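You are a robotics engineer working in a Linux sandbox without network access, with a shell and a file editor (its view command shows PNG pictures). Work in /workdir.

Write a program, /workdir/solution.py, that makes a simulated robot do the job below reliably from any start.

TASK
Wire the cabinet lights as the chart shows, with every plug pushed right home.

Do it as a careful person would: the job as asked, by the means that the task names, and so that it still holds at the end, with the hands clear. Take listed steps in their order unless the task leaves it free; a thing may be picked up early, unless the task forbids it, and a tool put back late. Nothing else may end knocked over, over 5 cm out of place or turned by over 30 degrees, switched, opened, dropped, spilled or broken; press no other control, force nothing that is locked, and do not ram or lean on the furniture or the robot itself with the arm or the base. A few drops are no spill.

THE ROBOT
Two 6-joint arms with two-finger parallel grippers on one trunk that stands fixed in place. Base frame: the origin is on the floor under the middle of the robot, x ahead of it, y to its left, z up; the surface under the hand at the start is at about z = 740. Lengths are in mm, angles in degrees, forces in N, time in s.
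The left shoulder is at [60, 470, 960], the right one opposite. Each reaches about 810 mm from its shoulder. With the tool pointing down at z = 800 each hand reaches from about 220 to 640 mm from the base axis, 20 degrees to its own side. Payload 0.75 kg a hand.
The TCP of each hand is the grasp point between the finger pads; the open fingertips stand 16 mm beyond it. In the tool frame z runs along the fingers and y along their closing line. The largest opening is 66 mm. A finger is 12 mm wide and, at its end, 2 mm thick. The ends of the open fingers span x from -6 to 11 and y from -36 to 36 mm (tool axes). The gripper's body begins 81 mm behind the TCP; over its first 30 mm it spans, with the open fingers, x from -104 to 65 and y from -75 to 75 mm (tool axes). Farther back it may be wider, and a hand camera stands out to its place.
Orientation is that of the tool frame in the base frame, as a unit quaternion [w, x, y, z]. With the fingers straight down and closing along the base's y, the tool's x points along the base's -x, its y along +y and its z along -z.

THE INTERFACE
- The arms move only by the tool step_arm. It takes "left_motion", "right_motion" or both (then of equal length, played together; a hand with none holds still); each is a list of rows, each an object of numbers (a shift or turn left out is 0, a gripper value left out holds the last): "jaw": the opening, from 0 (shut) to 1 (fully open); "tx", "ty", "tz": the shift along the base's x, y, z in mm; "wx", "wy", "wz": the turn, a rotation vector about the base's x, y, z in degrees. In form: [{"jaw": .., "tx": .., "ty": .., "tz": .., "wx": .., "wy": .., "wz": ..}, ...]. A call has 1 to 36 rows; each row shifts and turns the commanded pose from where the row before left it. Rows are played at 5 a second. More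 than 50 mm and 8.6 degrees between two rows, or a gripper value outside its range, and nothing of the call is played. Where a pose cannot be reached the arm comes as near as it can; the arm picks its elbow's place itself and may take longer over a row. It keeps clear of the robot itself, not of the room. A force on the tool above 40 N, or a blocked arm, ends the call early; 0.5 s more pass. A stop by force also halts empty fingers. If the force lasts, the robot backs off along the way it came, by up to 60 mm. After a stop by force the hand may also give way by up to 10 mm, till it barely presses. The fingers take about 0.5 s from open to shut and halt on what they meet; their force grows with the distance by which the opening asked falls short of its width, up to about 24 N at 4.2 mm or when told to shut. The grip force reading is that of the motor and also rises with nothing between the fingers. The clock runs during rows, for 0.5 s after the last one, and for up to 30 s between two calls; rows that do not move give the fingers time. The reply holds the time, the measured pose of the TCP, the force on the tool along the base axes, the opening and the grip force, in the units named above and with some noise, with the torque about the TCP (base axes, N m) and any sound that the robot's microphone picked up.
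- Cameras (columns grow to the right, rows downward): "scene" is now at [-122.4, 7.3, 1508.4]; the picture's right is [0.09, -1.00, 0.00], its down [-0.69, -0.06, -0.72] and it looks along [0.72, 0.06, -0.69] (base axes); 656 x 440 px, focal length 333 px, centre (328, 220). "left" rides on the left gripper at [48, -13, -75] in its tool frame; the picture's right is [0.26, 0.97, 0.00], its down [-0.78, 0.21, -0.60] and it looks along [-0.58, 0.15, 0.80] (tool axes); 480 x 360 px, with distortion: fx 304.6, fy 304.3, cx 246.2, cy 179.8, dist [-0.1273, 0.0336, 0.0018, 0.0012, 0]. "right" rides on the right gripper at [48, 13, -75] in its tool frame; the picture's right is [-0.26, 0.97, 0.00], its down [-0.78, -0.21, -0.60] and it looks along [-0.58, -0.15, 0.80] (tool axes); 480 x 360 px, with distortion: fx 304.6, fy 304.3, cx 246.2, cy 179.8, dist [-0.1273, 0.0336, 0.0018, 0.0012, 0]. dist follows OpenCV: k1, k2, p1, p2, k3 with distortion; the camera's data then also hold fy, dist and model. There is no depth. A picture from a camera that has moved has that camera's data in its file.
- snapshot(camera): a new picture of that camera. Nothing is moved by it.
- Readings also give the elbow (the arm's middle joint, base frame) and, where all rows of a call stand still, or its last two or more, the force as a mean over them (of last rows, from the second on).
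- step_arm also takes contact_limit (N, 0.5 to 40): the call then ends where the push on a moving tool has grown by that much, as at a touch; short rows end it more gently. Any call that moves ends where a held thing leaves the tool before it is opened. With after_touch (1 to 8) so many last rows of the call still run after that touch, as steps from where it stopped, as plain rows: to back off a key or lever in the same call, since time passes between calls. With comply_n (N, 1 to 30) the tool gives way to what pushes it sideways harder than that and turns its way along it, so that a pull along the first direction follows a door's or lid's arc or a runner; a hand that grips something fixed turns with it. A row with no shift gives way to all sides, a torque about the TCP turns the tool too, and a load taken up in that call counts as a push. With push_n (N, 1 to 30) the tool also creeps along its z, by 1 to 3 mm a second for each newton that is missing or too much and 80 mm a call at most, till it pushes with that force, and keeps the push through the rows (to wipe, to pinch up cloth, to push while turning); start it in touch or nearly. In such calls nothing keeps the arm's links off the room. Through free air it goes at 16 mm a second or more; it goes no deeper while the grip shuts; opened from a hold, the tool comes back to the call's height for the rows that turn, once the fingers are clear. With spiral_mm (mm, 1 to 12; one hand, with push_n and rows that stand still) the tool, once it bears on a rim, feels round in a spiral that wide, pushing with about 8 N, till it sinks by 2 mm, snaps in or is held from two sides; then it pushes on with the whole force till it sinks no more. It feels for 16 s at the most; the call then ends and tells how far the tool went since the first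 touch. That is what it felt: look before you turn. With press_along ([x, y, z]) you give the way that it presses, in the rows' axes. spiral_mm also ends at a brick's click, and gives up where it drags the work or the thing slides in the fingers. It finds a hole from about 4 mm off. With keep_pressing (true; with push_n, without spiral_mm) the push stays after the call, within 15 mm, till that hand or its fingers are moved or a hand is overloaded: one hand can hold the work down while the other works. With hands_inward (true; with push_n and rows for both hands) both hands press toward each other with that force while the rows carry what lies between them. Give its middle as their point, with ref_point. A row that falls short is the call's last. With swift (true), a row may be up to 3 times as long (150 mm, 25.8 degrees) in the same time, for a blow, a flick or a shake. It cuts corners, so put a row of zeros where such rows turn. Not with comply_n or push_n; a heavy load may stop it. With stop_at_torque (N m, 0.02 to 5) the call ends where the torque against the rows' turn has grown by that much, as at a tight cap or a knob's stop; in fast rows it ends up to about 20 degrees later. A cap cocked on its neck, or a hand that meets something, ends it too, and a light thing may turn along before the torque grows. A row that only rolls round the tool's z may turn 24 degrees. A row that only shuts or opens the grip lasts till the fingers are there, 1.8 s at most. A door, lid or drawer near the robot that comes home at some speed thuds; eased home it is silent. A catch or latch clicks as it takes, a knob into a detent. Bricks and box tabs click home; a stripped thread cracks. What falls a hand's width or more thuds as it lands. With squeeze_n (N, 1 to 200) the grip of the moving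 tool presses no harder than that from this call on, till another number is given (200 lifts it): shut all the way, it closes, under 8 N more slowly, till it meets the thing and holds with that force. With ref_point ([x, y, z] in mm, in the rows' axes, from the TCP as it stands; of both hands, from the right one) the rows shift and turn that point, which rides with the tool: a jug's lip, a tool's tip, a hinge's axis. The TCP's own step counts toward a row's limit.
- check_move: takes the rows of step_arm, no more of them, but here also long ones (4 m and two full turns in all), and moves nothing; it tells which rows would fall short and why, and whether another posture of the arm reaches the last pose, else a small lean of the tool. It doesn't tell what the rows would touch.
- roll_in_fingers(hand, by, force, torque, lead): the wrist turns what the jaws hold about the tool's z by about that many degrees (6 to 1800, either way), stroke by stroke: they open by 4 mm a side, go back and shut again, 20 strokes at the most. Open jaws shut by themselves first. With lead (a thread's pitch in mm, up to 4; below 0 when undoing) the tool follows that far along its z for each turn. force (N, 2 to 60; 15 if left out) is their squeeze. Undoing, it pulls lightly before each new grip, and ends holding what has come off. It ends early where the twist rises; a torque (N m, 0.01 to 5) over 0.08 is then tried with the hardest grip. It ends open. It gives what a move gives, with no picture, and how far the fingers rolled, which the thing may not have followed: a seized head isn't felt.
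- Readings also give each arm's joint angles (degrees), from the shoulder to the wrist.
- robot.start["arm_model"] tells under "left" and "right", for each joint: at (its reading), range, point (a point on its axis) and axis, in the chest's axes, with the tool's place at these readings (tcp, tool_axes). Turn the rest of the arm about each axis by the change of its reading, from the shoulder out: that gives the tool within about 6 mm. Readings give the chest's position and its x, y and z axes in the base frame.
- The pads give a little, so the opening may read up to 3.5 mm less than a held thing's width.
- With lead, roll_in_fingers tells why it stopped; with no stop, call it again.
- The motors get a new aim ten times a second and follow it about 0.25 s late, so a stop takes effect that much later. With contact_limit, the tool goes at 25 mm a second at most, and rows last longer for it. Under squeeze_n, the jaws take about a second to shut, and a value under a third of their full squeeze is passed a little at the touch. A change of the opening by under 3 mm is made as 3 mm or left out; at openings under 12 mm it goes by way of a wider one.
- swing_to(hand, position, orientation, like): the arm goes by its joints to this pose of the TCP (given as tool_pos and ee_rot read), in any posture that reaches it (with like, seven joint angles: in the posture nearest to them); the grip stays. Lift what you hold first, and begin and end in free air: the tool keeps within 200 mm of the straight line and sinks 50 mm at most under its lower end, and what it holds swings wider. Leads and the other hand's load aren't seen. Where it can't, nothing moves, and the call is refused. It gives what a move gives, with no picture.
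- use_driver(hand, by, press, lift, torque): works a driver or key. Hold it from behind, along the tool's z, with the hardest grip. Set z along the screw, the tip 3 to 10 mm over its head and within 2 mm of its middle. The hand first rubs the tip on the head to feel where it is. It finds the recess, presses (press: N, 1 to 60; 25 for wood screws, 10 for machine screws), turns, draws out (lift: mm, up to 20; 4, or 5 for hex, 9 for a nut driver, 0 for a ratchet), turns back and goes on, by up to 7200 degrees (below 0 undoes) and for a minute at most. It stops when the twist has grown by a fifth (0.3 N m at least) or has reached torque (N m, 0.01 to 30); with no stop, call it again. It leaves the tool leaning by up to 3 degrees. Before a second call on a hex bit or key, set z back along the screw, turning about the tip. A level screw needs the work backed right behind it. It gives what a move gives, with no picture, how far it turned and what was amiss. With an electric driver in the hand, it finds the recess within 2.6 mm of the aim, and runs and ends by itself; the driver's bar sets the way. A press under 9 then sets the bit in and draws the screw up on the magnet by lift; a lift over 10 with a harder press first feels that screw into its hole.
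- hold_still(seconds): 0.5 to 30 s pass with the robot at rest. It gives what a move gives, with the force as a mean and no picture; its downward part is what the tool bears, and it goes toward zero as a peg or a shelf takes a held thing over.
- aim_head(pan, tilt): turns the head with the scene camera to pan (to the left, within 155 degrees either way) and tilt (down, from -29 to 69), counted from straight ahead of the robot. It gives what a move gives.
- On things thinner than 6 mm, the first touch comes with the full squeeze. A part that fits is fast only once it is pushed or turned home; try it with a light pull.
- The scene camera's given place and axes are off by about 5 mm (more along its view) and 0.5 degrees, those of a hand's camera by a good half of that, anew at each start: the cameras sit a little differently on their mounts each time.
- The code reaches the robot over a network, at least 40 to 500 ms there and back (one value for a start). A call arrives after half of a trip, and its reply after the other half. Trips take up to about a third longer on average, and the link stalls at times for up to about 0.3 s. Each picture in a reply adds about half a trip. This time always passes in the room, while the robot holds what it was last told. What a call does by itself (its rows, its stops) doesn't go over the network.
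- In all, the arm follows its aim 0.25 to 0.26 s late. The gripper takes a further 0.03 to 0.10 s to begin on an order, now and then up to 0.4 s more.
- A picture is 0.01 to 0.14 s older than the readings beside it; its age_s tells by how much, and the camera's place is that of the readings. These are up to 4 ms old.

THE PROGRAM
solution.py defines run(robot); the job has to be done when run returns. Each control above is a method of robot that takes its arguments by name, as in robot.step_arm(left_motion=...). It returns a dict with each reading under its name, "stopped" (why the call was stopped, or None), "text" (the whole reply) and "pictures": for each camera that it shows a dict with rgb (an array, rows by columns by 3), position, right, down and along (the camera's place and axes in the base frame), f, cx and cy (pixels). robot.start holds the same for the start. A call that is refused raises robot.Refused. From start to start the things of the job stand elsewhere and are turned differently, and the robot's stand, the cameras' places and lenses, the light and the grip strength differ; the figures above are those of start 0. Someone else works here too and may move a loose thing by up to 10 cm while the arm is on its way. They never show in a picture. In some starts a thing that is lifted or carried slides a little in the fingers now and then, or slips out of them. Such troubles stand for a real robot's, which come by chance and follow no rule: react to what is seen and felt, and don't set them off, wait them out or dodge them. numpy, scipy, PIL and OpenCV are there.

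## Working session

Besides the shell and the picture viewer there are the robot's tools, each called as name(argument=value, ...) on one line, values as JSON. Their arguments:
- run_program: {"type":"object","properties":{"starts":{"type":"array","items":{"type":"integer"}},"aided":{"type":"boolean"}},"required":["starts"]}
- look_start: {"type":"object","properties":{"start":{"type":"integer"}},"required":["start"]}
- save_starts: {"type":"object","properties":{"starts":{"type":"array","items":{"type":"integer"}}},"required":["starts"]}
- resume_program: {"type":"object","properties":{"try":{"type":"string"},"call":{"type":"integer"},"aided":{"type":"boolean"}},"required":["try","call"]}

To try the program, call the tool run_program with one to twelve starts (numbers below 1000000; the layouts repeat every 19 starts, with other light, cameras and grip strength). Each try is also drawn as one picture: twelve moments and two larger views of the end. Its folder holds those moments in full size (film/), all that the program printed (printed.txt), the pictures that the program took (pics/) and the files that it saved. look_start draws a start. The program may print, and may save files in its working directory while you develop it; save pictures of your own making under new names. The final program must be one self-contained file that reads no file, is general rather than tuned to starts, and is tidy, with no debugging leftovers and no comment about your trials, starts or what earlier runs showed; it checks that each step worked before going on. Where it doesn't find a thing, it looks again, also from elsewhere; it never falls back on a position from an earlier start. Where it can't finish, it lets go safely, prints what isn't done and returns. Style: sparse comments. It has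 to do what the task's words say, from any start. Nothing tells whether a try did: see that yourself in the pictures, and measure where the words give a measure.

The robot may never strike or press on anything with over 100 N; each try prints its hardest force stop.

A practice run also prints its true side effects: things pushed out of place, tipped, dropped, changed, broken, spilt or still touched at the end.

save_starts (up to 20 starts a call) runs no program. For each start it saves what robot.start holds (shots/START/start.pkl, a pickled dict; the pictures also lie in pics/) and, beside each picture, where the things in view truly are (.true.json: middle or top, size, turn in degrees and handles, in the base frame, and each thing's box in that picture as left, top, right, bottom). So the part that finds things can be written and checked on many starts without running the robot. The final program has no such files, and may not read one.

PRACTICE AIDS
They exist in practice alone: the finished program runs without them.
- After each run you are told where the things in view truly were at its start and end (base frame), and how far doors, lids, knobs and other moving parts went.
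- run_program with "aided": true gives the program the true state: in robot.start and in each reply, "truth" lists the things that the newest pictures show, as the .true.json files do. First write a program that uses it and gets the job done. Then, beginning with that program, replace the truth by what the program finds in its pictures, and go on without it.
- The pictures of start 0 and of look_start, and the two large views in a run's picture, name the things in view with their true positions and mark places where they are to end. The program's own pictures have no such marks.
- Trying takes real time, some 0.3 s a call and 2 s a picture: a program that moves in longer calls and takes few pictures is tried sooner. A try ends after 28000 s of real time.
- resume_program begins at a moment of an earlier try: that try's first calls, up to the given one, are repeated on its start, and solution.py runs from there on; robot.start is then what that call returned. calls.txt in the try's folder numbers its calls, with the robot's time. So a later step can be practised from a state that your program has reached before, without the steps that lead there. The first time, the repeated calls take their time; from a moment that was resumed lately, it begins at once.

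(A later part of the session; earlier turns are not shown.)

```bash
cd /workdir && head -c 29000 src/e_task.py
```

```text
HEEL, TOE = np.array([7.9, 0, 16.2]), np.array([-1.8, 0, 16.2])
FINGER_BACK = np.array([(x, 2 + 0.44 * up, 16.2 - up) for up in (0, 8, 16, 24) for x in (7.9 + 0.2 * up, -1.8 - 0.35 * up)])
CLEAR_Z, CARRY_Z, HOIST_Z = 110.0, 75.0, 190.0
# The lean of the fingers against a plug: the best one, and the greatest that still shows its pin and socket.
BEST_PITCH, WORK_PITCH = 4, 20
# The hand that holds the panel keeps this far from the other one, and this near to the panel's middle.
HOLD_GAP, HOLD_RANGE = 200, 330
Lean = namedtuple("Lean", "cost pitch roll")


def pin_tip(kind):
    return (BODY_LENGTH / 2 + PINS[kind][1]) * X


def boot_end(plug):
    return carry(plug, -(BODY_LENGTH / 2 + BOOT_LENGTH) * X)


def plug_at(socket, depth=None, rise=0.0, tilt=0.0):
    """The pose of a plug whose pin is this deep in the socket, or right home; tilt lifts its boot."""
    kind = SOCKET_KIND[socket]
    depth = PINS[kind][1] if depth is None else depth
    return pose((depth, SOCKETS[socket], SOCKET_Z + rise), turn(tilt * Y)) @ pose(-pin_tip(kind))


def fingertip_height(hand):
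    return carry(hand, [HEEL, TOE])[:, 2].min()


def grasp_pose(plug, pitch, roll=0.0, lift=0.0):
    """The hand astride the plug's body with its fingertips at the underside, rolled about the pin, then drawn back by lift."""
    hand = hand_pose((0, 0, 0), pitch - dip(plug), heading(plug))
    underside = plug[:3, 3] + turn(heading(plug) * Z) @ turn(dip(plug) * Y) @ (-8, 0, -BODY_WIDTH / 2)
    hand[:3, 3] = underside - hand[:3, :3] @ (HEEL + lift * Z)
    return plug @ pose(rotation=turn(roll * X)) @ inverse(plug) @ hand


def rolls(arm, plug):
    """Leaning sideways toward the shoulder adds to the reach; the plug then rolls into line with the pads."""
    return -np.sign(carry(inverse(plug), arm.shoulder)[1]) * np.array([0, 6, 12, 18])


def fouling(hand, opening):
    """How deep the fingers would be in a box."""
    points = np.concatenate([(FINGER_BACK + opening / 2 * Y) * [1, side, 1] for side in (1, -1)])
    x, y, z = carry(hand, points).T
    return np.max((ground(x, y) == BOX_HEIGHT) * np.maximum(BOX_HEIGHT - z, 0))


def clears_room(hand):
    """Whether the gripper's body is clear of the boxes, the panel and the chart behind it."""
    x, _, z = carry(hand, GRIPPER_CORNERS).T
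    return ((z > 8 + BOX_HEIGHT * (x < BOX_DEPTH + 10)) & (x < PANEL_X[1] + 5 + 0.5 * (z - TABLE_Z))).all()


def facing(arm, plug):
    """The plug, turned a little if the wrist could not roll far enough to line up with it."""
    twist = arm.twist(grasp_pose(plug, 0))
    return nudged(plug, np.r_[0, 0, 0, 0, 0, np.clip(twist, -163, 163) - twist])


def serves(arm, socket, astride, reach):
    """Whether the arm can push a plug into the socket, given the hand's pose on the plug."""
    return arm.clears_trunk(plug_at(socket, -12) @ astride) and arm.stretch(plug_at(socket) @ astride) < reach


def leaves_room(arm, socket):
    """Whether the other hand has room to hold the panel while this one works at the socket."""
    return abs(SOCKETS[socket] - arm.sign * HOLD_GAP) <= HOLD_RANGE


def socket_lean(arm, socket):
    """How this arm best leans its fingers, forward and sideways, to work at the socket."""
    options = [Lean(np.inf, BEST_PITCH, 0)]
    for roll in rolls(arm, plug_at(socket)):
        for pitch in range(-6, WORK_PITCH - 7, 2):
            if all(serves(arm, socket, grasp_pose(pose(), pitch + slip, roll), REACH - 8) for slip in (-3, 4)):
                strain = 0.15 * max(arm.stretch(grasp_pose(plug_at(socket), pitch, roll)) - 520, 0)
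                options.append(Lean(abs(pitch - BEST_PITCH) + abs(roll) + strain + 60 * (not leaves_room(arm, socket)), pitch, roll))
    return min(options)


def best_grasp(arm, plug, wanted, reach=REACH):
    """The cost and the pose of this arm's best grasp on the plug, leaning as nearly by the wanted pitch as may be."""
    plug = facing(arm, plug)
    options = [(np.inf, grasp_pose(plug, dip(plug) + 20))]
    for roll in rolls(arm, plug):
        for pitch in range(-12, 76, 2):
            hand = grasp_pose(plug, pitch, roll)
            if -30 < pitch - dip(plug) < 43 and arm.stretch(hand) < reach and clears_room(hand) and arm.clears_trunk(hand):
                options.append((0.5 * abs(pitch - wanted) + 1.2 * abs(roll) + 2 * fouling(hand, 22), hand))
    return min(options, key=lambda option: option[0])


def clearance(kind, plug):
    """How far the plug's lowest point is above what it lies on, which may be the ground beside an edge."""
    lowest = carry(plug, np.concatenate(PLUG_PARTS[kind]))[:, 2].min()
    gaps = lowest - ground(*(plug[:2, 3] + 8 * np.array([(0, 0), (1, 1), (1, -1), (-1, 1), (-1, -1)])).T)
    return gaps[np.argmin(abs(gaps))]


def measure(view, kind, guess, doubt):
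    """Where a loose plug lies, seen from close by: flat, unless a tilt fits much better."""
    x, y, z = guess[:3, 3]
    resting = ground(x, y) + BODY_WIDTH / 2
    flats = [pose((x, y, height), turn(heading(guess) * Z)) for height in [z] + [resting] * int(abs(z - resting) > 3)]
    plug, share = max((fit_plug(view, kind, flat, (doubt, doubt, 0.5 * doubt, 0, 0, doubt), 2 * doubt, hops=1) for flat in flats),
                      key=lambda fit: fit[1])
    if share < 0.85:
        tilted, tilted_share = fit_plug(view, kind, guess, (doubt, doubt, 0.7 * doubt, 14, 14, doubt), 2 * doubt, hops=3)
        if tilted_share > share + 0.1 + 0.002 * abs(dip(tilted)) and not sunk(tilted) and clearance(kind, tilted) > -6:
            plug, share = tilted, tilted_share
    if share < (0.33 if plug_coloured(view, kind, plug) else 0.5):
        raise Trouble("the plug is not where it was")
    gap = clearance(kind, plug)
    if -18 < gap < (4.5 if abs(dip(plug)) < 1 else 0):
        plug = along_ray(view, plug, ray_scale(view, plug, plug[2, 3] - gap))
    return plug


def mate_side(plug, plugs):
    """Whether the other end of the plug's lead lies to its left (1) or right (-1); 0 if that is not seen."""
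    ends = [other.pose[1, 3] for other in plugs if linked(plug, other)]
    if len(plug.cable) > 34 and not crosses_row(plug):
        ends.append(plug.cable[-1, 1])
    return np.sign(ends[0] - plug.pose[1, 3]) if ends else 0


def crosses_row(plug):
    return plug.cable[:, 0].min() < BOX_DEPTH - 20


def linked(plug, other):
    """Whether one cable is seen to join the two plugs behind the boxes."""
    return other is not plug and any(joins(a, b) and not crosses_row(a) for a, b in ((plug, other), (other, plug)))


def same_place(plug, other):
    return distance(plug, other) < 12 and plug[:3, 0] @ other[:3, 0] > 0.94


def unlikeliness(plug):
    """The doubt about a find; the labels on the boxes look much like white plugs."""
    x, y, _ = plug.pose[:3, 3]
    labelled = plug.kind == "white" and row_template([x], [y]).min() >= 200
    doubt = 500 * max(0.8 - plug.share, 0) + 3 * max(12 - len(plug.cable), 0) + 3 * max(abs(dip(plug.pose)) - 20, 0)
    return doubt + 100 * (ground(x, y) > 0) + 200 * (ground(x, y) < 0) + 200 * labelled


def depth_in(view, socket, latched):
    """How deep the view shows a plug to be in this socket, or None. Only a clear outline gainsays a latched one."""
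    kind = SOCKET_KIND[socket]
    depths = np.arange(PINS[kind][1], 3, -1.0)
    plug, share = max((fit_plug(view, kind, plug_at(socket, depth), (3, 0.7, 0.7, 10, 2, 1), 3) for depth in depths[::5]),
                      key=lambda fit: fit[1])
    if share > 0.65:
        return carry(plug, pin_tip(kind))[0]
    if latched:
        return depths[0]
    # Shadows and cables spoil the outline sooner than the colour, which puts a plug some 3 mm too deep.
    shares = np.array([coloured_share(view, kind, plug_at(socket, depth)) for depth in depths])
    return depths[np.argmax(shares > shares.max() - 0.05)] - 3 if shares.max() > 0.7 else None


class Grip:
    """A plug between an arm's fingers."""

    def __init__(self, arm, kind, lying, roll):
        self.arm, self.kind, self.lying, self.roll = arm, kind, lying, roll
        self.scale, self.share = 1.0, 0.0
        guess = inverse(arm.pose) @ lying
        lean = np.degrees(np.arctan2(guess[2, 0], -guess[0, 0]))
        self.held = pose(guess[:3, 3] * [1, 0, 1], hand_pose((0, 0, 0), -lean)[:3, :3])

    @property
    def pose(self):
        return self.arm.pose @ self.held

    @property
    def holds(self):
        return 9 < self.arm.opening < 18

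    @property
    def is_deep(self):
        """Whether the fingertips are near the plug's underside: past its middle, yet clear of the panel at a socket."""
        return -SOCKET_Z + 0.5 < carry(inverse(self.held), HEEL)[2] < -1

    @property
    def pitch(self):
        return np.degrees(np.arcsin(self.held[2, 0]))

    def hand_for(self, plug):
        return plug @ pose(rotation=turn(self.roll * X)) @ inverse(self.held)

    def aim_at(self, socket):
        """Roll about the pin as little as the reach to the socket needs; tells whether the arm can then serve it."""
        for roll in rolls(self.arm, plug_at(socket)):
            self.roll = roll
            if self.arm.stretch(self.hand_for(plug_at(socket))) < REACH - 8:
                break
        return serves(self.arm, socket, self.hand_for(pose()), FULL_REACH - 5)

    def excess_pitch(self, socket):
        """By how much the plug has to pivot in the fingers before the arm can serve the socket."""
        if self.aim_at(socket) and self.pitch < WORK_PITCH - 3:
            return 0.0
        _, pitch, self.roll = socket_lean(self.arm, socket)
        return max(self.pitch - pitch, 0.0)

    def tip(self, socket):
        return carry(self.pose, pin_tip(self.kind)) - [0, SOCKETS[socket], SOCKET_Z]

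    def is_in(self, socket, depth=4.0, play=5.5):
        tip = self.tip(socket)
        return depth < tip[0] < PINS[self.kind][1] + 8 and np.linalg.norm(tip[1:]) < play

    def fit(self, view, doubt, reach, hops):
        # A wide opening means that the square body is held by two opposite edges.
        roll = 45.0 if self.arm.opening > 14 else 0.0
        centred = self.arm.pose @ pose(self.held[:3, 3] * [1, 0, 1], self.held[:3, :3])
        return fit_plug(view, self.kind, along_ray(view, centred, 1 / self.scale), doubt, reach, hops, roll)

    def view(self):
        if not self.holds:
            raise Trouble("the fingers do not hold the plug")
        return self.arm.look()

    def first_look(self, tilt):
        """Find the plug in the fingers, doubting its pitch by so many degrees, and by more if nothing fits."""
        view = self.view()
        seen, self.share = self.fit(view, (4, 0.2, 3, 0, tilt, 0.4), 14, 2 * (tilt > 3))
        if self.share < 0.45:
            turned, share = self.fit(view, (4, 0.2, 4, 0, 8, 0.4), 16, 3)
            if share > max(self.share + 0.15, 0.3):
                seen, self.share = turned, share
        if self.share > 0.3:
            self.held = inverse(self.arm.pose) @ seen

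    def look(self, wide=False):
        """Measure the plug in the fingers and the hand over the boxes; tells whether the boxes were recognised."""
        view = self.view()
        seen, self.share = self.fit(view, (0.5, 0.2, 0.5, 0, 0.3, 0.2), 0, 0)
        if self.share < 0.85:
            slid, share = self.fit(view, (5, 0.2, 4, 0, 8, 0.4), 20, 2)
            if share > max(self.share + 0.17, 0.4):
                seen, self.share = slid, share
        if self.share > 0.3:
            self.held = inverse(self.arm.pose) @ along_ray(view, seen, self.scale)
        hide_plug(view, self.kind, inverse(view.camera) @ seen)
        return self.arm.fix(view) or wide and self.arm.fix(view, wide=True)

    def touches_face(self):
        """The tip bears on the box, which tells its true distance from the camera."""
        eye, tip = (self.arm.pose @ self.arm.mount)[:3, 3], carry(self.pose, pin_tip(self.kind))
        factor = np.clip(self.scale * (0.4 - eye[0]) / (tip[0] - eye[0]), 0.95, 1.06) / self.scale
        self.scale *= factor
        self.held = inverse(self.arm.pose) @ pose(eye + factor * (self.pose[:3, 3] - eye), self.pose[:3, :3])


class Job:
    def __init__(self, robot):
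        self.robot, self.grip, self.socket = robot, None, None
        self.filled, self.home = set(), set()
        # Where the lead in hand was last known to be, and where its plug has been set down.
        self.lead_seen, self.laid = None, []
        # Where the other leads' plugs lie, and finds that proved false.
        self.strangers, self.duds = [], []
        base = find_panel(robot.start["pictures"]["scene"])
        base = self.search_panel() if base is None else base
        self.arms = [Arm(robot, side, base) for side in ("left", "right")]
        for arm in self.arms:
            arm.register(View(robot.start["pictures"][arm.side]))

    def search_panel(self):
        for aim in (None, (0, 48), (20, 45), (-20, 45), (0, 60)):
            if aim:
                self.robot.aim_head(pan=aim[0], tilt=aim[1])
            base = find_panel(self.robot.snapshot(camera="scene")["pictures"]["scene"])
            if base is not None:
                return base
        raise Trouble("the light panel is not to be seen")

    def follow_panel(self):
        base = self.search_panel()
        for arm in self.arms:
            arm.rebase(base)

    def other(self, arm):
        return self.arms[arm.side == "left"]

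    def nearer_arm(self, y):
        return min(self.arms, key=lambda arm: abs(arm.shoulder[1] - y))

    def park(self, arm):
        goal = arm.base @ hand_pose((330, 430 * arm.sign, PANEL_Z + 240))
        if distance(goal, arm.pose) > 40:
            arm.travel(goal, goal[2, 3] - 60)

    def overlook(self, arm, x, y, pitch=0):
        self.park(self.other(arm))
        for moved in (False, True):
            if moved:
                self.park(arm)
                self.follow_panel()
            arm.travel(arm.within_reach(hand_pose((x, y, 180), pitch)), CLEAR_Z, opening=FULL_OPENING)
            view = arm.look()
            if arm.fix(view) or arm.fix(view, wide=True):
                return view
        raise Trouble("the boxes are not to be seen")

    def views_around(self, x, y):
        """Views from ever farther to the sides: behind the boxes and before them, beginning where x is."""
        for aside in (0, 110, -110, 220, -220):
            across = np.clip(y + aside, PANEL_Y[0] + 50, PANEL_Y[1] - 50)
            arm = self.nearer_arm(across)
            for behind in (x > BOX_DEPTH, x <= BOX_DEPTH):
                if behind:
                    yield self.overlook(arm, 50, across)
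                    arm.move(arm.within_reach(hand_pose((60, across, 180), 20)))
                    yield arm.look()
                else:
                    yield self.overlook(arm, -20, across, -22)
                    yield self.overlook(arm, -75, across, -22)

    def plan(self, plug, socket):
        """The cost of getting the plug to the socket, and the arm that takes it, be it only to bring it nearer."""
        options = []
        for arm in self.arms:
            cost, pitch, _ = socket_lean(arm, socket)
            options.append((min(cost, 100) + min(best_grasp(arm, plug, pitch)[0], 200), arm))
        return min(options, key=lambda option: option[0] + 0.01 * option[1].stretch(grasp_pose(plug, 0)))

    def first_end(self, plug, plugs, sockets):
        """The cost of beginning a lead with this plug, and its socket."""
        (x, y, _), seen = plug.pose[:3, 3], mate_side(plug, plugs)
        side = seen or np.copysign(1, self.lead_seen[1] - y)
        # The loop lies flat if the two ends do not cross, and the first one is best led away from the other.
        socket = min(sockets, key=lambda name: side * SOCKETS[name])
        cost = np.clip(side * (SOCKETS[socket] - y) + 20, 0, 60) + 40 * (not seen) + 200 * self.is_stranger(plug)
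        cost += 1.5 * max(abs(y + 40 * side - self.lead_seen[1]) - 20, 0) + np.clip(x - 180, -60, 0)
        cost -= 80 * (0 < len(self.laid) < 3 and distance(plug.pose, self.laid[-1]) < 35)
        return cost + 0.5 * max(abs(heading(plug.pose)) - 45, 0) + 0.7 * self.plan(plug.pose, socket)[0], socket

    def is_stranger(self, plug):
        return any(same_place(plug.pose, place) for place in self.strangers)

    def second_end(self, plug, plugs, wired):
        """How unlikely it is that this plug's cable leads to the socket `wired`."""
        boot = boot_end(plug.pose)
        span = np.linalg.norm(boot - boot_end(plug_at(wired)))
        if span > CABLE_LENGTH or self.is_stranger(plug):
            return np.inf
        # Behind the boxes, part of the cable is used up by its turn at the socket.
        excess = max(span - CABLE_LENGTH + 65, 0) * (boot[0] > BOX_DEPTH) + 2 * max(boot[0] - 168, 0)
        ties = [30 if self.is_stranger(other) or self.doubt(other) > 100 else 300 for other in plugs if linked(plug, other)]
        return 0.1 * span + 8 * excess + 120 * (not crosses_row(plug)) + max(ties, default=0)

    def is_loose(self, plug):
        reach = 20 if plug.pose[0, 0] > 0.94 else 13
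        return all(distance(plug.pose, plug_at(socket, depth)) > reach for socket in self.filled for depth in (None, 5))

    def tries(self, place):
        return sum(np.linalg.norm(place[:3, 3] - dud[:3, 3]) < 17 for dud in self.duds)

    def doubt(self, plug):
        """The cable's bend behind a plug that is in may look like another plug."""
        bends = sum(distance(plug.pose, pose(boot_end(plug_at(socket)) - 10 * X)) < 24 for socket in self.filled)
        return unlikeliness(plug) + 120 * (self.tries(plug.pose) + min(bends, 1))

    def neighbours(self, kind):
        """The plugs of this colour to the right of the next lead, which are not to be mistaken for its ends."""
        y = self.lead_seen[1] - 110
        if sum(SOCKET_KIND[name] == kind for name in SOCKETS.keys() - self.filled) <= 2 or y < PANEL_Y[0]:
            return []
        return [plug for plug in find_plugs(self.overlook(self.nearer_arm(y), 50, y), kind, 0.0) if self.is_loose(plug)]

    def find(self, kind, sockets, wired):
        """The plug to take next and its socket. The more doubtful the best find, the longer it looks on."""
        plugs = [] if wired else self.neighbours(kind)
        for count, view in enumerate(self.views_around(*self.lead_seen)):
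            for level in (0.0, BOX_HEIGHT, TABLE_Z):
                plugs = distinct(plugs + [plug for plug in find_plugs(view, kind, level) if self.is_loose(plug)])
                options = [(self.second_end(plug, plugs, wired), sockets[0]) if wired else self.first_end(plug, plugs, sockets)
                           for plug in plugs]
                costs = [cost + self.doubt(plug) for plug, (cost, _) in zip(plugs, options)]
                if min(costs, default=np.inf) < min(90 + 30 * count, 420):
                    chosen = plugs[np.argmin(costs)]
                    if not wired and not self.strangers:
                        self.strangers = [plug.pose for plug in plugs if plug is not chosen and not linked(plug, chosen)]
                    return chosen.pose, options[np.argmin(costs)][1]
        self.duds = []
        raise Trouble(f"no loose {kind} plug is to be seen")

    def grasp(self, arm, kind, lying, wanted):
        approach = best_grasp(arm, lying, wanted, REACH + 5)[1] @ pose(-55 * Z)
        arm.travel(arm.within_reach(approach), CLEAR_Z, opening=36)
        self.duds.append(lying)
        for lift, doubt in ((20, 9), (4, 4)):
            view = arm.look()
            arm.fix(view)
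            lying = measure(view, kind, lying, doubt)
            cost, hand = best_grasp(arm, lying, wanted, REACH + 8)
            if cost == np.inf:
                raise Trouble("the plug is out of reach")
            if fouling(hand, 20) > 20:
                raise Trouble("the plug lies too close to a box")
            arm.settle(hand @ pose(-lift * Z), 2.0, 28 if fouling(hand, 28) < 2 else 20)
        if fingertip_height(hand) < ground(*carry(hand, HEEL)[:2]) + 2:
            arm.press(-Z, 3, 6)
            if arm.pose[2, 3] > hand[2, 3] + 4:
                arm.press(-Z, 7, 6)
            hand[2, 3] = arm.pose[2, 3]
        if np.linalg.norm(offset(arm.pose, hand)[:3]) > 2.5:
            arm.settle(hand, 2.5)
        self.close_on(arm, kind, lying)
        self.duds.pop()

    def close_on(self, arm, kind, lying, roll=0.0):
        arm.jaws(0, 4, squeeze_n=200)
        self.grip = Grip(arm, kind, lying, roll)
        self.grip.first_look(0.5 if abs(dip(lying)) < 1 else 6)

    def release(self, arm):
        self.grip = None
        arm.jaws(25, 3)
        arm.move(arm.pose @ pose(-45 * Z))

    def set_down(self, socket):
        """Lay the held plug behind the boxes, near where it lay, and where a hand can take it to the socket."""
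        grip, arm = self.grip, self.grip.arm
        x, y, _ = grip.lying[:3, 3]
        tilt = max(grip.pitch - 40, 0)

        def hand_over(place):
            return grip.hand_for(nudged(place, np.r_[0, 0, 5 + 0.6 * tilt, 0, 0, 0]) @ pose(rotation=turn(tilt * Y)))

        def cost(place):
            repeats = sum(distance(place, earlier) < 25 for earlier in self.laid)
            return (distance(place, grip.lying) + abs(place[1, 3] - y) + 100 * repeats
                    + 6 * max(self.plan(place, socket)[0], 10) + 20 * max(arm.stretch(hand_over(place)) - REACH, 0))

        lie = turn(np.clip(heading(grip.lying), -25, 25) * Z)
        place = min((pose((along, across, BODY_WIDTH / 2), lie) for along in np.arange(max(x, 130), 124, -20)
                     for across in np.clip(y + np.arange(-120, 121, 30), PANEL_Y[0] + 40, PANEL_Y[1] - 40)), key=cost)
        self.lead_seen = place[:2, 3]
        self.laid.append(place)
        goal = hand_over(place)
        arm.travel(goal, goal[2, 3] + 15 if grip.pose[0, 3] > BOX_DEPTH + 40 else CARRY_Z, pace=15)
        arm.press(-Z, 3, 6)
        self.release(arm)

    def lay_out(self, wired):
        """Pinch a half-wired lead where it lies on a box, and lay its loose end out in the open behind the boxes."""
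        across = (SOCKETS[wired] + self.lead_seen[1]) / 2
        arm = self.nearer_arm(across + 50)
        for x, pitch in ((-20, -22), (0, 0), (-75, -22)):
            cable = cable_over_boxes(self.overlook(arm, x, across, pitch), SOCKET_KIND[wired], plug_at(wired))
            if len(cable):
                break
        else:
            raise Trouble("the cable is not seen to lie on a box")
        (x, y, _), way = cable[-1], cable[-1] - cable[-4]
        hand = hand_pose((x, y, BOX_HEIGHT + HEEL[2]), 0, np.degrees(np.arctan2(way[1], way[0])))
        arm.travel(pose(45 * Z) @ hand, CLEAR_Z, opening=40)
        arm.fix(arm.look())
        arm.settle(pose(6 * Z) @ hand, 2.0)
        for force in (3, 6):
            arm.press(-Z, force, 6)
        arm.jaws(0, 7, squeeze_n=6)
        # Dragging it to the left, where the leads are gone already, makes the plug trail out straight.
        boot, length, left = boot_end(plug_at(wired)), 4 * len(cable) - 20, min(y + 140, PANEL_Y[1] - 30)
        spans = np.array([(x, y, 90), (x + 60, y, 70), (x + 60, (y + left) / 2, 55), (x + 50, left, 50)]) - boot
        try:
            arm.move(*[hand_pose(boot + span * min(1, length / np.linalg.norm(span))) for span in spans], pace=12)
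        finally:
            arm.jaws(25, 3, squeeze_n=200)
        self.release(arm)
        self.lead_seen, self.duds = np.array([2 * BOX_DEPTH, (y + left) / 2]), []

    def route(self, socket, partner):
        """Places for the held plug on its way over the boxes, such that its cable comes to lie flat before them."""
        (x, y, _), goal, other = self.grip.pose[:3, 3], SOCKETS[socket], SOCKETS[partner]
        if partner in self.filled:
            # Hoisting draws the cable out from between the boxes; coming in low from behind rolls the loop out ahead.
            return [(30, 0.6 * other + 0.4 * goal, HOIST_Z), (135 - 0.5 * abs(goal - other), goal, 55), (20, goal, 46)]
        # Passing on the outside of its own cable leaves that hooked toward the other socket, without a twist.
        side = np.sign(goal - other)
        outside = side * max(side * y + 60, side * goal)
        return [(max(x - 40, BOX_DEPTH), outside, CARRY_Z), (10, outside, CARRY_Z)]

    def carry_over(self, socket):
        """Bring the held plug over the boxes, to hover before its socket."""
        grip, arm = self.grip, self.grip.arm
        tilt = grip.excess_pitch(socket)
        hover = grip.hand_for(plug_at(socket, -12, 34, tilt))
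        if grip.pose[0, 3] > -30:
            places = [grip.hand_for(pose(place)) for place in self.route(socket, PARTNER[socket])]
            lifted = nudged(arm.pose, np.r_[-10, 0, 45, 0, 0, 0])
            arm.move(*[arm.within_reach(hand, REACH + 4) for hand in [lifted] + places], hover, pace=18)
        else:
            arm.travel(hover, CARRY_Z, pace=18)
        if not grip.look():
            self.regain_sight(socket)
            arm.travel(hover, CARRY_Z, pace=18)

    def line_up(self, socket):
        """Bring the held plug level before its socket."""
        grip, share = self.grip, self.grip.share
        for attempt in range(5):
            if grip.excess_pitch(socket) > 2 and attempt < 3:
                self.level_plug(socket)
            elif grip.is_deep and grip.aim_at(socket):
                grip.arm.settle(grip.hand_for(plug_at(socket, -12)), 2.5)
                grip.look()
                if abs(dip(grip.pose)) < 5 and max(share, grip.share) > 0.3:
                    return
        raise Trouble("the plug lies askew in the fingers")

    def level_plug(self, socket):
        """Rest the pin on the box and lower the hand with a light grip, so that the plug pivots between the fingers."""
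        grip, arm = self.grip, self.grip.arm
        tilt, rest, pivot = grip.excess_pitch(socket), BOX_HEIGHT - SOCKET_Z + PINS[grip.kind][0], np.array([-8.0, 0, -1])
        arm.move(*[grip.hand_for(plug_at(socket, depth, rest + 32, tilt)) for depth in (-14, 10)], pace=15)
        for above in (14, 6, 1):
            grip.look()
            arm.settle(grip.hand_for(plug_at(socket, 10, rest + above, tilt)), 2.5)
        arm.jaws(0, 3, squeeze_n=5)
        grip.held = grip.held @ pose(pivot, turn(-tilt * Y)) @ pose(-pivot)
        arm.move(grip.hand_for(plug_at(socket, 10, rest)), pace=3)
        arm.settle(grip.hand_for(plug_at(socket, 10, rest)), 1.5)
        arm.jaws(0, 4, squeeze_n=200)
        arm.move(*[grip.hand_for(plug_at(socket, depth, rest + 14)) for depth in (7, -14)], pace=15)
        grip.first_look(4)
        if grip.share < 0.3:
            raise Trouble("the plug is not seen to lie level in the fingers")

    def regain_sight(self, socket):
        """Look at the boxes from higher up, where the shut fingers do not hide them."""
        grip, arm = self.grip, self.grip.arm
        for moved in (False, True):
            if moved:
                self.follow_panel()
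            arm.move(arm.within_reach(hand_pose((35, SOCKETS[socket], 125))), pace=18)
            if grip.look(wide=True):
                return
        raise Trouble("the socket is not to be seen")

    def hold_panel(self, holder, beside):
        """Press the panel down and back with shut fingers, on a bare spot as near to the work as is safe."""
        lean = turn(-25 * holder.sign * X) @ hand_pose((0, 0, 0))[:3, :3]
        for xs in ((105, 130), (-60, -35))[::holder.sign]:
            spots = [pose((x, beside + holder.sign * aside, 26), lean) for aside in range(HOLD_GAP, 620, 30) for x in xs]
            spots = [spot for spot in spots
                     if abs(spot[1, 3]) <= HOLD_RANGE and holder.clears_trunk(spot) and holder.stretch(spot) < REACH - 23][:10]
            if spots:
                break
        else:
            raise Trouble("the panel cannot be held")
        holder.travel(holder.within_reach(spots[0] @ pose(-100 * Z)), CLEAR_Z + 30, opening=0)
        view = holder.look()
        holder.fix(view)

        def clutter(spot):
            x, y, _ = carry(spot, 26 * Z)
            image, seen = view.flatten(x + np.arange(-14.0, 15), y + np.arange(-14.0, 15), 0.0)
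            red = image[..., 0] / panel_colour(view)[0]
            return max(np.mean(seen & ((red < 0.52) | (red > 1.3))) + 0.1 * np.mean(~seen), 0.02)

        spot = min(spots, key=clutter)
        holder.move(spot @ pose(-50 * Z), spot)
        holder.press(-Z, 5, 6)
        self.bear_down(holder)

    def bear_down(self, holder):
        self.other(holder).overloaded = False
        for _ in range(2):
            if not holder.press(np.array([-0.3, 0, -1]), 20, 8, comply_n=2, keep_pressing=True)["stopped"]:
                return
        raise Trouble("the panel cannot be held")

    def edge_forward(self, socket, rise):
        """Move the pin up to the hole in short steps along its axis, until it is in or bears on something."""
        grip, ahead = self
```

```bash
cd /workdir && tail -c +28900 src/e_task.py; cat dep2.py; cat dep.py
```

```text
le in short steps along its axis, until it is in or bears on something."""
        grip, ahead = self.grip, 0.0
        for step in range(16):
            grip.look()
            tip = grip.tip(socket)
            ahead = max(0.0, ahead + depth - tip[0]) if step else 0.0
            if tip[0] > 4 or ahead > 4 or np.linalg.norm(grip.arm.force) > 25:
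                return
            lined_up = np.hypot(tip[1], tip[2] - rise) < 0.7 + 0.07 * step
            depth = max(tip[0] + 2.5, -5)
            if not lined_up and tip[0] < -0.5:
                depth = min(depth, -2.5)
            grip.arm.move(grip.hand_for(plug_at(socket, depth, rise)))

    def enter(self, socket):
        """Put the pin's tip into the hole. Its height is seen least well, so that is varied after a miss."""
        grip, arm = self.grip, self.grip.arm
        arm.glide(5)
        arm.snapped = False
        for rise in (0, 0, 2, -2, 0, 0):
            self.edge_forward(socket, rise)
            for enough, force, rows, options in ((6, 7, 6, {"comply_n": 1}), (4, 10, 10, {"spiral_mm": 3.5})):
                if grip.is_in(socket, -7) and not grip.is_in(socket, enough):
                    arm.press(X, force, rows, **options)
                    grip.look()
            if grip.is_in(socket):
                return self.filled.add(socket)
            if grip.is_in(socket, -7):
                grip.touches_face()
            self.back_out(socket)
            arm.settle(grip.hand_for(plug_at(socket, -7)), 2.5)
        raise Trouble("the pin does not find the hole")

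    def back_out(self, socket):
        grip, arm = self.grip, self.grip.arm
        if grip.tip(socket)[0] > 3:
            arm.shove(-1, lambda: grip.tip(socket)[0] < 1)
        arm.settle(pose(-(6 + max(grip.tip(socket)[0], 0)) * X) @ arm.pose, 2.5)

    def push_home(self, socket):
        """With the panel held, push until the plug snaps home; tells whether it has. A fresh grip unjams it."""
        arm, kind = self.grip.arm, self.grip.kind
        for attempt in range(3):
            # An overload ends the other hand's pressure, and the arm backs off by itself.
            if arm.overloaded:
                self.bear_down(self.other(arm))
            if socket not in self.filled:
                arm.settle(self.grip.hand_for(plug_at(socket, -12)), 2.5)
                self.enter(socket)
            elif attempt:
                depth = min(self.grip.tip(socket)[0], PINS[kind][1])
                arm.jaws(20, 3)
                self.close_on(arm, kind, plug_at(socket, depth), self.grip.roll)
            arm.shove(1, lambda: arm.snapped or self.grip.tip(socket)[0] > PINS[kind][1] + 9)
            self.grip.look()
            if arm.snapped and self.grip.tip(socket)[0] > 4:
                self.home.add(socket)
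                return True
            if not self.grip.is_in(socket):
                self.filled.remove(socket)
            elif attempt:
                return False
        raise Trouble("the plug does not stay in its socket")

    def start_over(self, socket):
        """Draw the plug out and swing it aside, which frees a cable caught under it."""
        grip, arm = self.grip, self.grip.arm
        arm.shove(-1, lambda: grip.tip(socket)[0] < -3)
        grip.look()
        if grip.tip(socket)[0] < 0:
            self.filled.remove(socket)
            aside = pose(np.copysign(35, SOCKETS[PARTNER[socket]] - SOCKETS[socket]) * Y)
            raised = plug_at(socket, -25, 17)
            arm.move(*map(grip.hand_for, (plug_at(socket, -12), raised, aside @ raised, plug_at(socket, -12, 17))), pace=10)
            grip.look()

    def connect(self, kind, sockets, wired):
        """Put a plug into one of these sockets; wired is the socket that holds the lead's other end, if any."""
        lying, self.socket = self.find(kind, sockets, wired)
        self.lead_seen, socket = lying[:2, 3], self.socket
        arm = self.plan(lying, socket)[1]
        if self.tries(lying) % 2 and best_grasp(self.other(arm), lying, BEST_PITCH)[0] < 30:
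            arm = self.other(arm)
        if distance(arm.pose, lying) > distance(self.other(arm).pose, lying):
            self.overlook(arm, 20, lying[1, 3])
        cost, pitch, _ = socket_lean(arm, socket)
        self.grasp(arm, kind, lying, pitch)
        for name in SOCKETS:
            if self.grip.is_in(name, 2, 13) and SOCKET_KIND[name] == kind and abs(heading(self.grip.pose)) < 25:
                return self.reseat(name) if name in sockets else self.release(arm)
        if cost == np.inf or not self.grip.is_deep or self.grip.pitch > 48:
            return self.set_down(socket)
        self.carry_over(socket)
        self.line_up(socket)
        if leaves_room(arm, socket):
            self.hold_panel(self.other(arm), SOCKETS[socket])
        self.enter(socket)
        self.duds, self.laid = [], []
        self.lead_seen = np.array([2 * BOX_DEPTH, (SOCKETS[socket] + lying[1, 3]) / 2])
        if leaves_room(arm, socket):
            self.push_home(socket)
        self.release(arm)

    def is_latched(self, socket):
        """A plug that has snapped home leaves only with a pop."""
        return socket in self.home and not any(arm.popped for arm in self.arms)

    def shows_home(self, socket, depth):
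        return socket in self.home and (depth or 0) > PINS[SOCKET_KIND[socket]][1] - (5 if self.is_latched(socket) else 2.5)

    def secure(self, socket):
        """Look at a plug from close by; unless it has snapped home and still is, grip it afresh and push again."""
        kind, arm = SOCKET_KIND[socket], min(self.arms, key=lambda arm: socket_lean(arm, socket))
        _, pitch, roll = socket_lean(arm, socket)
        self.overlook(arm, -30, SOCKETS[socket])
        for lift in (50, 25):
            arm.settle(grasp_pose(plug_at(socket), pitch, roll, lift), 3.0, 36)
            view = arm.look()
            arm.fix(view)
            depth = depth_in(view, socket, self.is_latched(socket))
            if depth is not None:
                break
        if self.shows_home(socket, depth):
            return
        self.home.discard(socket)
        self.filled.remove(socket)
        self.lead_seen = plug_at(socket, -10)[:2, 3]
        if depth is None:
            return
        for lift in (20, 0):
            arm.settle(grasp_pose(plug_at(socket, depth - 4), pitch, roll, lift), 1.5, 24)
        arm.glide(4)
        self.close_on(arm, kind, plug_at(socket, depth), roll)
        self.reseat(socket)

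    def reseat(self, socket):
        """Push home a gripped plug that is in its socket already; if it will not snap, draw it out and begin again."""
        arm = self.grip.arm
        self.socket, arm.snapped = socket, False
        self.filled.add(socket)
        self.hold_panel(self.other(arm), SOCKETS[socket])
        if not self.push_home(socket):
            self.start_over(socket)
            self.push_home(socket)
        self.release(arm)

    def inspect(self):
        """Look along the row, and see to each plug that does not plainly show as right home."""
        pending = sorted(self.filled, key=SOCKETS.get)
        while pending:
            group = [socket for socket in pending if SOCKETS[socket] < SOCKETS[pending[0]] + 130]
            pending, y = pending[len(group):], (SOCKETS[group[0]] + SOCKETS[group[-1]]) / 2
            view = self.overlook(self.nearer_arm(y), -45, y)
            for socket in group:
                if not self.shows_home(socket, depth_in(view, socket, self.is_latched(socket))):
                    self.attempt(self.secure, socket)

    def let_go(self):
        """Take the hands off the work; a plug that is not in a socket is laid down first."""
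        grip = self.grip
        for arm in self.arms:
            if arm.pose[2, 3] < CLEAR_Z and not (grip and arm is grip.arm):
                self.release(arm) if arm.opening > 3 else self.park(arm)
        if grip:
            self.grip, self.lead_seen = grip, grip.pose[:2, 3]
            if grip.holds and self.socket not in self.filled:
                if -6 < grip.tip(self.socket)[0] < 20 and grip.pose[2, 3] < BOX_HEIGHT:
                    self.back_out(self.socket)
                self.set_down(self.socket)
            else:
                self.release(grip.arm)

    def attempt(self, step, *arguments):
        """Do a step; if it goes wrong, leave things so that it can be tried afresh."""
        try:
            step(*arguments)
        except (Trouble, self.robot.Refused) as trouble:
            print(trouble)
            for _ in range(3):
                try:
                    return self.let_go()
                except (Trouble, self.robot.Refused):
                    self.grip = None

    def wire_lead(self, number):
        kind, *ends = CHART[number]
        self.lead_seen = np.array([PANEL_X[1], np.interp(number + 0.5, (0, len(CHART)), PANEL_Y[::-1])])
        self.strangers, secured, tried = [], [], []
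        for _ in range(16):
            sockets = [name for name in ends if name not in self.filled]
            wired = next((name for name in ends if name in self.filled), None)
            unsure = [name for name in ends if name in self.filled - self.home and secured.count(name) < 2]
            if unsure:
                secured.append(unsure[0])
                self.attempt(self.secure, unsure[0])
            elif sockets:
                if wired and tried.count(wired) in (2, 4, 6, 8):
                    self.attempt(self.lay_out, wired)
                tried.append(wired)
                self.attempt(self.connect, kind, sockets, wired)
        return self.filled >= set(ends)

    def wire(self):
        for arm in self.arms:
            self.attempt(self.park, arm)
        for arm in self.arms[::-1]:
            self.attempt(self.overlook, arm, 0, 170 * arm.sign)
        for _ in range(3):
            wired = all(self.wire_lead(number) for number in range(len(CHART)))
            self.attempt(self.inspect)
            if not wired or len(self.home) == len(SOCKETS):
                break
        for arm in self.arms:
            self.attempt(self.park, arm)


def run(robot):
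    try:
        job = Job(robot)
    except Trouble as trouble:
        print("Nothing is wired:", trouble)
        return
    job.wire()
    missing = [socket for socket in SOCKETS if socket not in job.home]
    print("Not plugged home: " + ", ".join(missing) if missing else "All plugs are home.")
import sys,numpy as np,pickle,os
from dev import readlog
from core import SOCKETS,SOCKET_KIND
rows=[]
for run in sys.argv[1:]:
    L=readlog(run);P=None;X={s:{} for s in SOCKETS};snaps=[];Ys={}
    for n,(name,k,o) in enumerate(L):
        if 'snap' in o.get('text','').replace('snapshot',''): snaps.append(n)
        T=o.get('truth') or []
        for t in T:
            if t['name']=='light panel': P=t
        if P is None: continue
        for t in T:
            if t['name'].endswith(' plug'):
                q=(np.array(t['centre'][:2])-P['centre'][:2])+[63,-10]
                for s,y in SOCKETS.items():
                    if abs(q[1]-y)<5 and -25<q[0]<8 and t['name'].startswith(SOCKET_KIND[s]): X[s][n]=(q[0]+(3 if SOCKET_KIND[s]=='black' else 11),t['tilt'])
    fin={s:X[s][max(X[s])][0] for s in SOCKETS if X[s]}
    if len(fin)<8: continue
    y=np.array([SOCKETS[s] for s in fin]);d=np.array(list(fin.values()));w=np.ones(len(y))
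    for _ in range(6): c=np.polyfit(y,d,1,w=w);w=np.where(d<np.polyval(c,y)-0.7,0.15,1)
    for n in snaps:
        S=[s for s in SOCKETS if n in X[s] and not any(m<n-120 for m in X[s])]
        if not S: continue
        s=max(S,key=lambda s:min(X[s]));h=np.polyval(c,SOCKETS[s]);g=lambda m:X[s][m][0]-h if m in X[s] else np.nan
        side='left' if 'left_motion' in L[n][1] else 'right'
        rows.append((fin[s]-h,run[9:],s,n,[g(n+j) for j in (-3,-2,-1,0,1,2,3,4,5,6,7)],X[s][n][1],L[n-1][2].get(side+'_mean force'),L[n][2].get(side+'_mean force')))
rows.sort(key=lambda r:r[0])
print(len(rows),np.histogram([r[0] for r in rows],[-9,-3.5,-2.5,-1.5,-0.5,0.5,1.5,9])[0])
for r in rows[:26]+rows[90:96]: print('%.1f'%r[0],*r[1:4],' '.join('%.0f'%v for v in r[4][:3]),'|',' '.join('%.0f'%v for v in r[4][3:]),'tilt',r[5],r[6] and np.round(r[6]),r[7] and np.round(r[7]))
pre=np.array([r[4][2] for r in rows]);print('before snap',np.histogram(pre[~np.isnan(pre)],np.arange(-8.5,1))[0])
# depth history of each plug after its snap, against the panel's true pose (yaw fitted from rounding-free neighbours is not available)
import sys,numpy as np
from dev import readlog
from core import SOCKETS,SOCKET_KIND
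for spec in sys.argv[1:]:
    run,*only=spec.split(':');L=readlog(run);P=None;H={s:[] for s in SOCKETS};snaps=[]
    for n,(name,k,o) in enumerate(L):
        if 'snap' in o.get('text','').replace('snapshot',''): snaps.append(n)
        T=o.get('truth') or []
        for t in T:
            if t['name']=='light panel': P=t
        if P is None: continue
        for t in T:
            if t['name'].endswith(' plug'):
                q=(np.array(t['centre'][:2])-P['centre'][:2])+[63,-10]
                for s,y in SOCKETS.items():
                    if abs(q[1]-y)<5 and -25<q[0]<5 and t['name'].startswith(SOCKET_KIND[s]):
                        v=(t['centre'][0],P['centre'][0],t['tilt'])
                        if not H[s] or H[s][-1][1]!=v: H[s].append((n,v))
    print(run,snaps)
    for s in only or SOCKETS: print('  ',s,' '.join(f'{n}:{v[0]:.0f}/{v[1]:.0f}/{v[2]}' for n,v in H[s][-12:]))
```

```bash
cd /workdir && cat devhook.py; cat tr.sh; cat mkres.py; cat build.sh; ls; cat src/a_geometry.py
```

```text
import pickle,sys,time
np.set_printoptions(precision=1,suppress=True,linewidth=220)
_T=open('trace.txt','w')
_S={'n':0,'t':0,'truth':None,'all':{}}
def _tr(*a): print(f"[{_S['n']} {_S['t']:.0f}]",*a,file=_T,flush=True)
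def _org(t):
    for x in t:
        if x['name']=='light panel': b=x['centre'];_S['org']=np.array([b[0]-63,b[1]+10,758.])
class _Log:
    def __init__(s, r):
        s._r = r; s.start = r.start; s.Refused = r.Refused; s._f = open('log.pkl', 'wb')
        pickle.dump(('start', {}, r.start), s._f)
    def __getattr__(s, name):
        def call(**k):
            o = getattr(s._r, name)(**k);_S['n']+=1;_S['t']=o.get('time_s',_S['t'])
            pickle.dump((name, k, o), s._f); s._f.flush()
            if name=='snapshot' and o.get('truth'): _S['truth']=o['truth'];_org(o['truth'])
            if name=='step_arm':
                x=[l for l in o['text'].split('\n') if not l.startswith(('left_','right_','left joints','right joints','chest','head ','time','stops so'))]
                h='left' if 'left_motion' in k else 'right'
                if 'push_n' in k: _tr('   press',h,k['push_n'],o[h+'_tool_pos'],o.get(h+'_mean force'),*x)
                elif x: _tr('   !!',h,*x)
            return o
        return call
def _wrap(cls,name,after):
    f=getattr(cls,name)
    def g(s,*a,**k):
        try: r=f(s,*a,**k)
        except Trouble as e: _tr(name,'TROUBLE',e);raise
        after(s,r,*a,**k);return r
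    setattr(cls,name,g)
def _p(P): return f'{P[:3,3]} h{heading(P):.0f} d{dip(P):.0f}'
def _true(kind,P):
    T=_S['truth']
    if not T or 'org' not in _S: return ''
    c=carry(P,(PINS[kind][1]/2-5,0,0));L=[(np.array(t['centre'])-_S['org'],t) for t in T if t['name']==kind+' plug']
    if not L: return ''
    q,t=min(L,key=lambda q:np.linalg.norm(q[0]-c))
    return f"| err {c-q} true d{90-t['tilt']}"
_V=open('views.pkl','wb')
def _keep(tag,kind,what,view):
    pickle.dump((_S['n'],tag,kind,what,view.camera,np.packbits(view.clear>0.5)),_V);_V.flush()
_fp=find_plugs
def find_plugs(view,kind,level):
    P=_fp(view,kind,level);_tr('plugs',level,*[f'{_p(p.pose)} {p.share:.2f} {len(p.cable)} {[j for j,q in enumerate(P) if q is not p and joins(p,q)]};' for p in P])
    _keep('find',kind,(level,[tuple(p) for p in P]),view);return P
_fit=fit_plug
def fit_plug(view,kind,guess,doubt,reach,hops=0,roll=0.0):
    r=_fit(view,kind,guess,doubt,reach,hops,roll)
    who=sys._getframe(1).f_code.co_name
    if who in ('measure','fit'):
        _tr('      fit',offset(guess,r[0]),f'{r[1]:.2f}');_keep(who,kind,(guess,r[0],r[1]),view)
    return r
_me=measure
def measure(view,kind,guess,doubt):
    r=_me(view,kind,guess,doubt);_tr('  measure',_p(r),_true(kind,r));return r
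_fx=Arm.fix
def _fix(s,v,wide=False):
    p=s.pose;r=_fx(s,v,wide);_tr('      fix',s.side,'wide'*wide,r,offset(p,s.pose));_keep('fix',s.side,r,v);return r
Arm.fix=_fix
_wrap(Arm,'settle',lambda s,r,g,*a,**k:_tr('      settle',offset(g,s.pose)))
_wrap(Job,'find',lambda s,r,*a:_tr('FIND',a,_p(r[0]),r[1]))
_di=depth_in
def depth_in(v,so,l):
    r=_di(v,so,l);_tr('depth',so,r);_keep('depth',so,r,v);return r
_wrap(Job,'grasp',lambda s,r,arm,kind,*a:_tr('grasp',arm.side,'r%.0f'%np.degrees(np.arcsin(arm.pose[2,1])),arm.opening,'p%.0f'%np.degrees(np.arcsin(s.grip.held[2,0])),'share %.2f'%s.grip.share,s.grip.held[:3,3],_p(s.grip.pose),_true(kind,s.grip.pose)))
_wrap(Grip,'look',lambda s,r,*a,**k:_tr('    look',r,'%.2f'%s.share,'held',s.held[:3,3],'tip',carry(s.pose,pin_tip(s.kind)),f'h{heading(s.pose):.0f} d{dip(s.pose):.0f}',_true(s.kind,s.pose)))
_wrap(Grip,'touches_face',lambda s,r,*a:_tr('  TOUCH scale %.3f'%s.scale,carry(s.pose,pin_tip(s.kind))))
for _n in ('carry_over','line_up','hold_panel','enter','set_down','regain_sight','let_go','follow_panel','secure','inspect','overlook','start_over','bear_down','reseat','lay_out'):
    _wrap(Job,_n,lambda s,r,*a,_n=_n,**k:_n=='overlook' or _tr(_n,'done'))
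_wrap(Job,'push_home',lambda s,r,so,*a:_tr('HOME' if so in s.home else 'NOT HOME',so,'roll',s.grip.roll))
_wrap(Arm,'add_force',lambda s,r,f:_tr('     shove',s.drag-s.force,s.pose[:3,3],'p%.1f'%np.degrees(np.arcsin(s.pose[0,2]))))
_wrap(Arm,'shove',lambda s,r,*a:s.snapped or _tr('NOSNAP',a[0]))
_wrap(Arm,'glide',lambda s,r,f:_tr('   drag',s.drag))
_wrap(Job,'level_plug',lambda s,r,so:_tr('LEVEL','-','p%.0f'%s.grip.pitch,'share %.2f'%s.grip.share,s.grip.held[:3,3],_p(s.grip.pose),_true(s.grip.kind,s.grip.pose)))
_wrap(Job,'connect',lambda s,r,*a:None)
_run=run
def run(robot):
    t=robot.start.get('truth');t0=time.time()
    if t: _org(t)
    _run(_Log(robot))
    _tr('END real',round(time.time()-t0),'cpu',round(time.process_time()))
#!/bin/bash
# tr.sh run from to [level]
awk -v a=$2 -v b=$3 '{n=substr($1,2)+0} n>=a && n<=b' /workdir/runs/$1/trace.txt | grep -v "^\[[0-9 ]*\] \{${4:-7}\}" | cut -c1-${5:-210}
# mkres.py body.py RUN:CALL ... : solution.py that restores the job's state at those calls and runs body(job)
import sys,os,pickle,base64,zlib,numpy as np
from dev import readlog
class Stop(BaseException): pass
def state(run,call):
    path=f'states/{run}_{call}.pkl'
    if os.path.exists(path): return pickle.load(open(path,'rb'))
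    L=readlog(run);src=open(f'runs/{run}/solution.py').read().split('import pickle,sys,time')[0]
    G={};exec(src,G);G['print']=lambda *a:None
    class R:
        class Refused(Exception): pass
        start=L[0][2];i=0
        def __getattr__(s,name):
            def f(**k):
                s.i+=1
                if s.i>call:
                    fr=sys._getframe(1);S['stack']=[]
                    while fr:
                        if 'self' in fr.f_locals and type(fr.f_locals['self']).__name__=='Job':
                            S['stack'].append((fr.f_code.co_name,{a:b for a,b in fr.f_locals.items() if isinstance(b,(str,int,float,list,tuple,np.ndarray,type(None))) and a not in('plugs','options','spots','arguments')}))
                        fr=fr.f_back
                    raise Stop
                assert L[s.i][0]==name,(s.i,name)
                return L[s.i][2]
            return f
    S={};job=G['Job'](R())
    try: job.wire()
    except Stop: pass
    slim=lambda o:{a:b for a,b in o.items() if a not in('pictures','truth')}
    S.update(time=[o[2]['time_s'] for o in L[:call+1] if 'time_s' in o[2]][-1],start=slim(L[0][2]),n=call,
      arms=[{a:(slim(b) if a=='reply' else b) for a,b in vars(arm).items() if a!='robot'} for arm in job.arms],
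      job={a:b for a,b in vars(job).items() if a not in('robot','arms','grip')},
      grip=job.grip and {a:(job.arms.index(b) if a=='arm' else b) for a,b in vars(job.grip).items()},
      org=[t['centre'] for o in L[:call+1] for t in o[2].get('truth') or [] if t['name']=='light panel'][-1:])
    os.makedirs('states',exist_ok=True);pickle.dump(S,open(path,'wb'));return S
if __name__=='__main__':
    A=[]
    for spec in sys.argv[2:]:
        run,c=spec.split(':');S=state(run,int(c));A.append(S);print(spec,S['time'],[a for a,b in S['stack']],S['job']['socket'])
    blob=base64.b64encode(zlib.compress(pickle.dumps(A))).decode()
    open('solution.py','w').write(open('core.py').read()+open('devhook.py').read()+f'''
import base64,zlib
def _run(robot):
    S=min(pickle.loads(zlib.decompress(base64.b64decode({blob!r}))),key=lambda S:abs(S['time']-robot.start['time_s']))
    robot.start={{**robot.start,**S['start']}};_S['n']=S['n']
    if S['org']: _org([dict(name='light panel',centre=S['org'][0])])
    job=Job.__new__(Job);job.robot=robot;vars(job).update(S['job']);job.arms=[]
    for d in S['arms']:
        arm=Arm(robot,d['side'],d['base']);vars(arm).update(d);job.arms.append(arm)
    job.grip=None
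    if S['grip']:
        d=dict(S['grip']);d['arm']=job.arms[d['arm']];job.grip=Grip(d['arm'],d['kind'],d['lying'],0);vars(job.grip).update(d)
    body(job,dict(S['stack']))
'''+open(sys.argv[1]).read())
#!/bin/bash
cd /workdir; cat src/[a-e]_*.py > core.py; cat core.py "$@" > solution.py
an1.py
b1.py
body_lay.py
body_lead.py
build.sh
core.py
d1.py
dep.py
dep2.py
dev.py
devhook.py
draw.py
e1.py
e10.py
e2.py
e3.py
e4.py
e5.py
e6.py
e7.py
e8.py
e9.py
ed.py
en.py
en2.py
ev.py
exp1.py
exp2.py
exp3.py
exp4.py
exp5.py
exp6.py
fin.py
finger.pkl
fit2.py
fitfinger.py
fitmodel.py
fr.py
heard.py
ins.py
k1.py
k2.py
k3.py
k4.py
k5.py
k6.py
logwrap.py
m1.py
m2.py
m3.py
meas.pkl
mkexp.py
mkres.py
mont.py
odd.py
pics
plot.py
pm.py
probe1.py
pv.py
replay.py
runs
set7.pkl
shots
smoke.py
solution.py
src
src_v1
src_v10
src_v2
src_v3
src_v4
src_v5
src_v6
src_v7
src_v8
src_v9
st.log
start0
startviews.pkl
states
t1.py
t10.py
t11.py
t12.py
t13.py
t14.py
t15.py
t2.py
t3.pkl
t3.py
t9.py
tr.sh
trace.txt
unused.py
v
views.pkl
views4.pkl
vw.py
y1.py
y10.py
y11.py
y12.py
y13.py
y14.py
y15.py
y16.py
y17.py
y18.py
y19.py
y2.py
y3.py
y4.py
y5.py
y6.py
y7.py
y8.py
y9.py
z1.py
z2.py
z3.py
z4.py
z5.py
z6.py
z7.py
"""Wire the cabinet lights: carry each plug over the boxes and push it home in its socket.

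All planning is done in the panel frame: x points into the sockets from the boxes' front faces,
y runs along the row of boxes to the left, z is up from the panel. Lengths in mm, angles in degrees.
"""
import re
from collections import namedtuple

import cv2
import numpy as np
from scipy.spatial.transform import Rotation

# name: middle, width, colour
BOXES = {
    "driver": (280, 130, (135, 150, 170)),
    "switch": (155, 70, (30, 80, 190)),
    "lamp A": (60, 70, (170, 175, 185)),
    "splitter": (-75, 140, (215, 120, 45)),
    "lamp B": (-210, 70, (170, 175, 185)),
    "lamp C": (-310, 70, (170, 175, 185)),
}
SOCKETS = {
    "driver OUT": 250, "switch IN": 172, "switch OUT": 138, "splitter IN": -24,
    "lamp A": 60, "splitter A": -58, "splitter B": -92, "lamp B": -210, "splitter C": -126, "lamp C": -310,
}
CHART = [
    ("black", "driver OUT", "switch IN"),
    ("black", "switch OUT", "splitter IN"),
    ("white", "lamp A", "splitter A"),
    ("white", "splitter B", "lamp B"),
    ("white", "splitter C", "lamp C"),
]
SOCKET_KIND = {name: kind for kind, *names in CHART for name in names}
PARTNER = {name: other for _, *names in CHART for name, other in (names, names[::-1])}
BOX_DEPTH, BOX_HEIGHT, SOCKET_Z = 71.7, 24.6, 12.0
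PANEL_X, PANEL_Y, PANEL_Z, TABLE_Z = (-135, 260), (-372, 352), 758.0, -18.0
PINS = {"black": (3.175, 30.0), "white": (1.75, 14.0)}
BODY_LENGTH, BODY_WIDTH, BOOT_LENGTH, CABLE_LENGTH = 26.0, 13.0, 10.0, 300.0
X, Y, Z = np.eye(3)


class Trouble(Exception):
    """A step that could not be done."""


def unit(v):
    return v / np.maximum(np.linalg.norm(v, axis=-1, keepdims=True), 1e-9)


def turn(vector):
    return Rotation.from_rotvec(vector, degrees=True).as_matrix()


def pose(position=(0, 0, 0), rotation=np.eye(3)):
    matrix = np.eye(4)
    matrix[:3, :3], matrix[:3, 3] = rotation, position
    return matrix


def inverse(matrix):
    return pose(-matrix[:3, :3].T @ matrix[:3, 3], matrix[:3, :3].T)


def carry(matrix, points):
    return np.asarray(points, float) @ matrix[:3, :3].T + matrix[:3, 3]


def nudged(matrix, step):
    """The pose shifted by step[:3] and turned about its own origin by step[3:], both in the outer axes."""
    return pose(matrix[:3, 3] + step[:3], turn(step[3:]) @ matrix[:3, :3])


def offset(start, end):
    twist = Rotation.from_matrix(end[:3, :3] @ start[:3, :3].T).as_rotvec(degrees=True)
    return np.r_[end[:3, 3] - start[:3, 3], twist]


def hand_pose(position, pitch=0.0, yaw=0.0):
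    """Fingers down, then leaning forward by pitch, then turned by yaw."""
    return pose(position, turn(yaw * Z) @ turn(-pitch * Y) @ np.diag([-1.0, 1.0, -1.0]))


def heading(matrix):
    return np.degrees(np.arctan2(matrix[1, 0], matrix[0, 0]))
```

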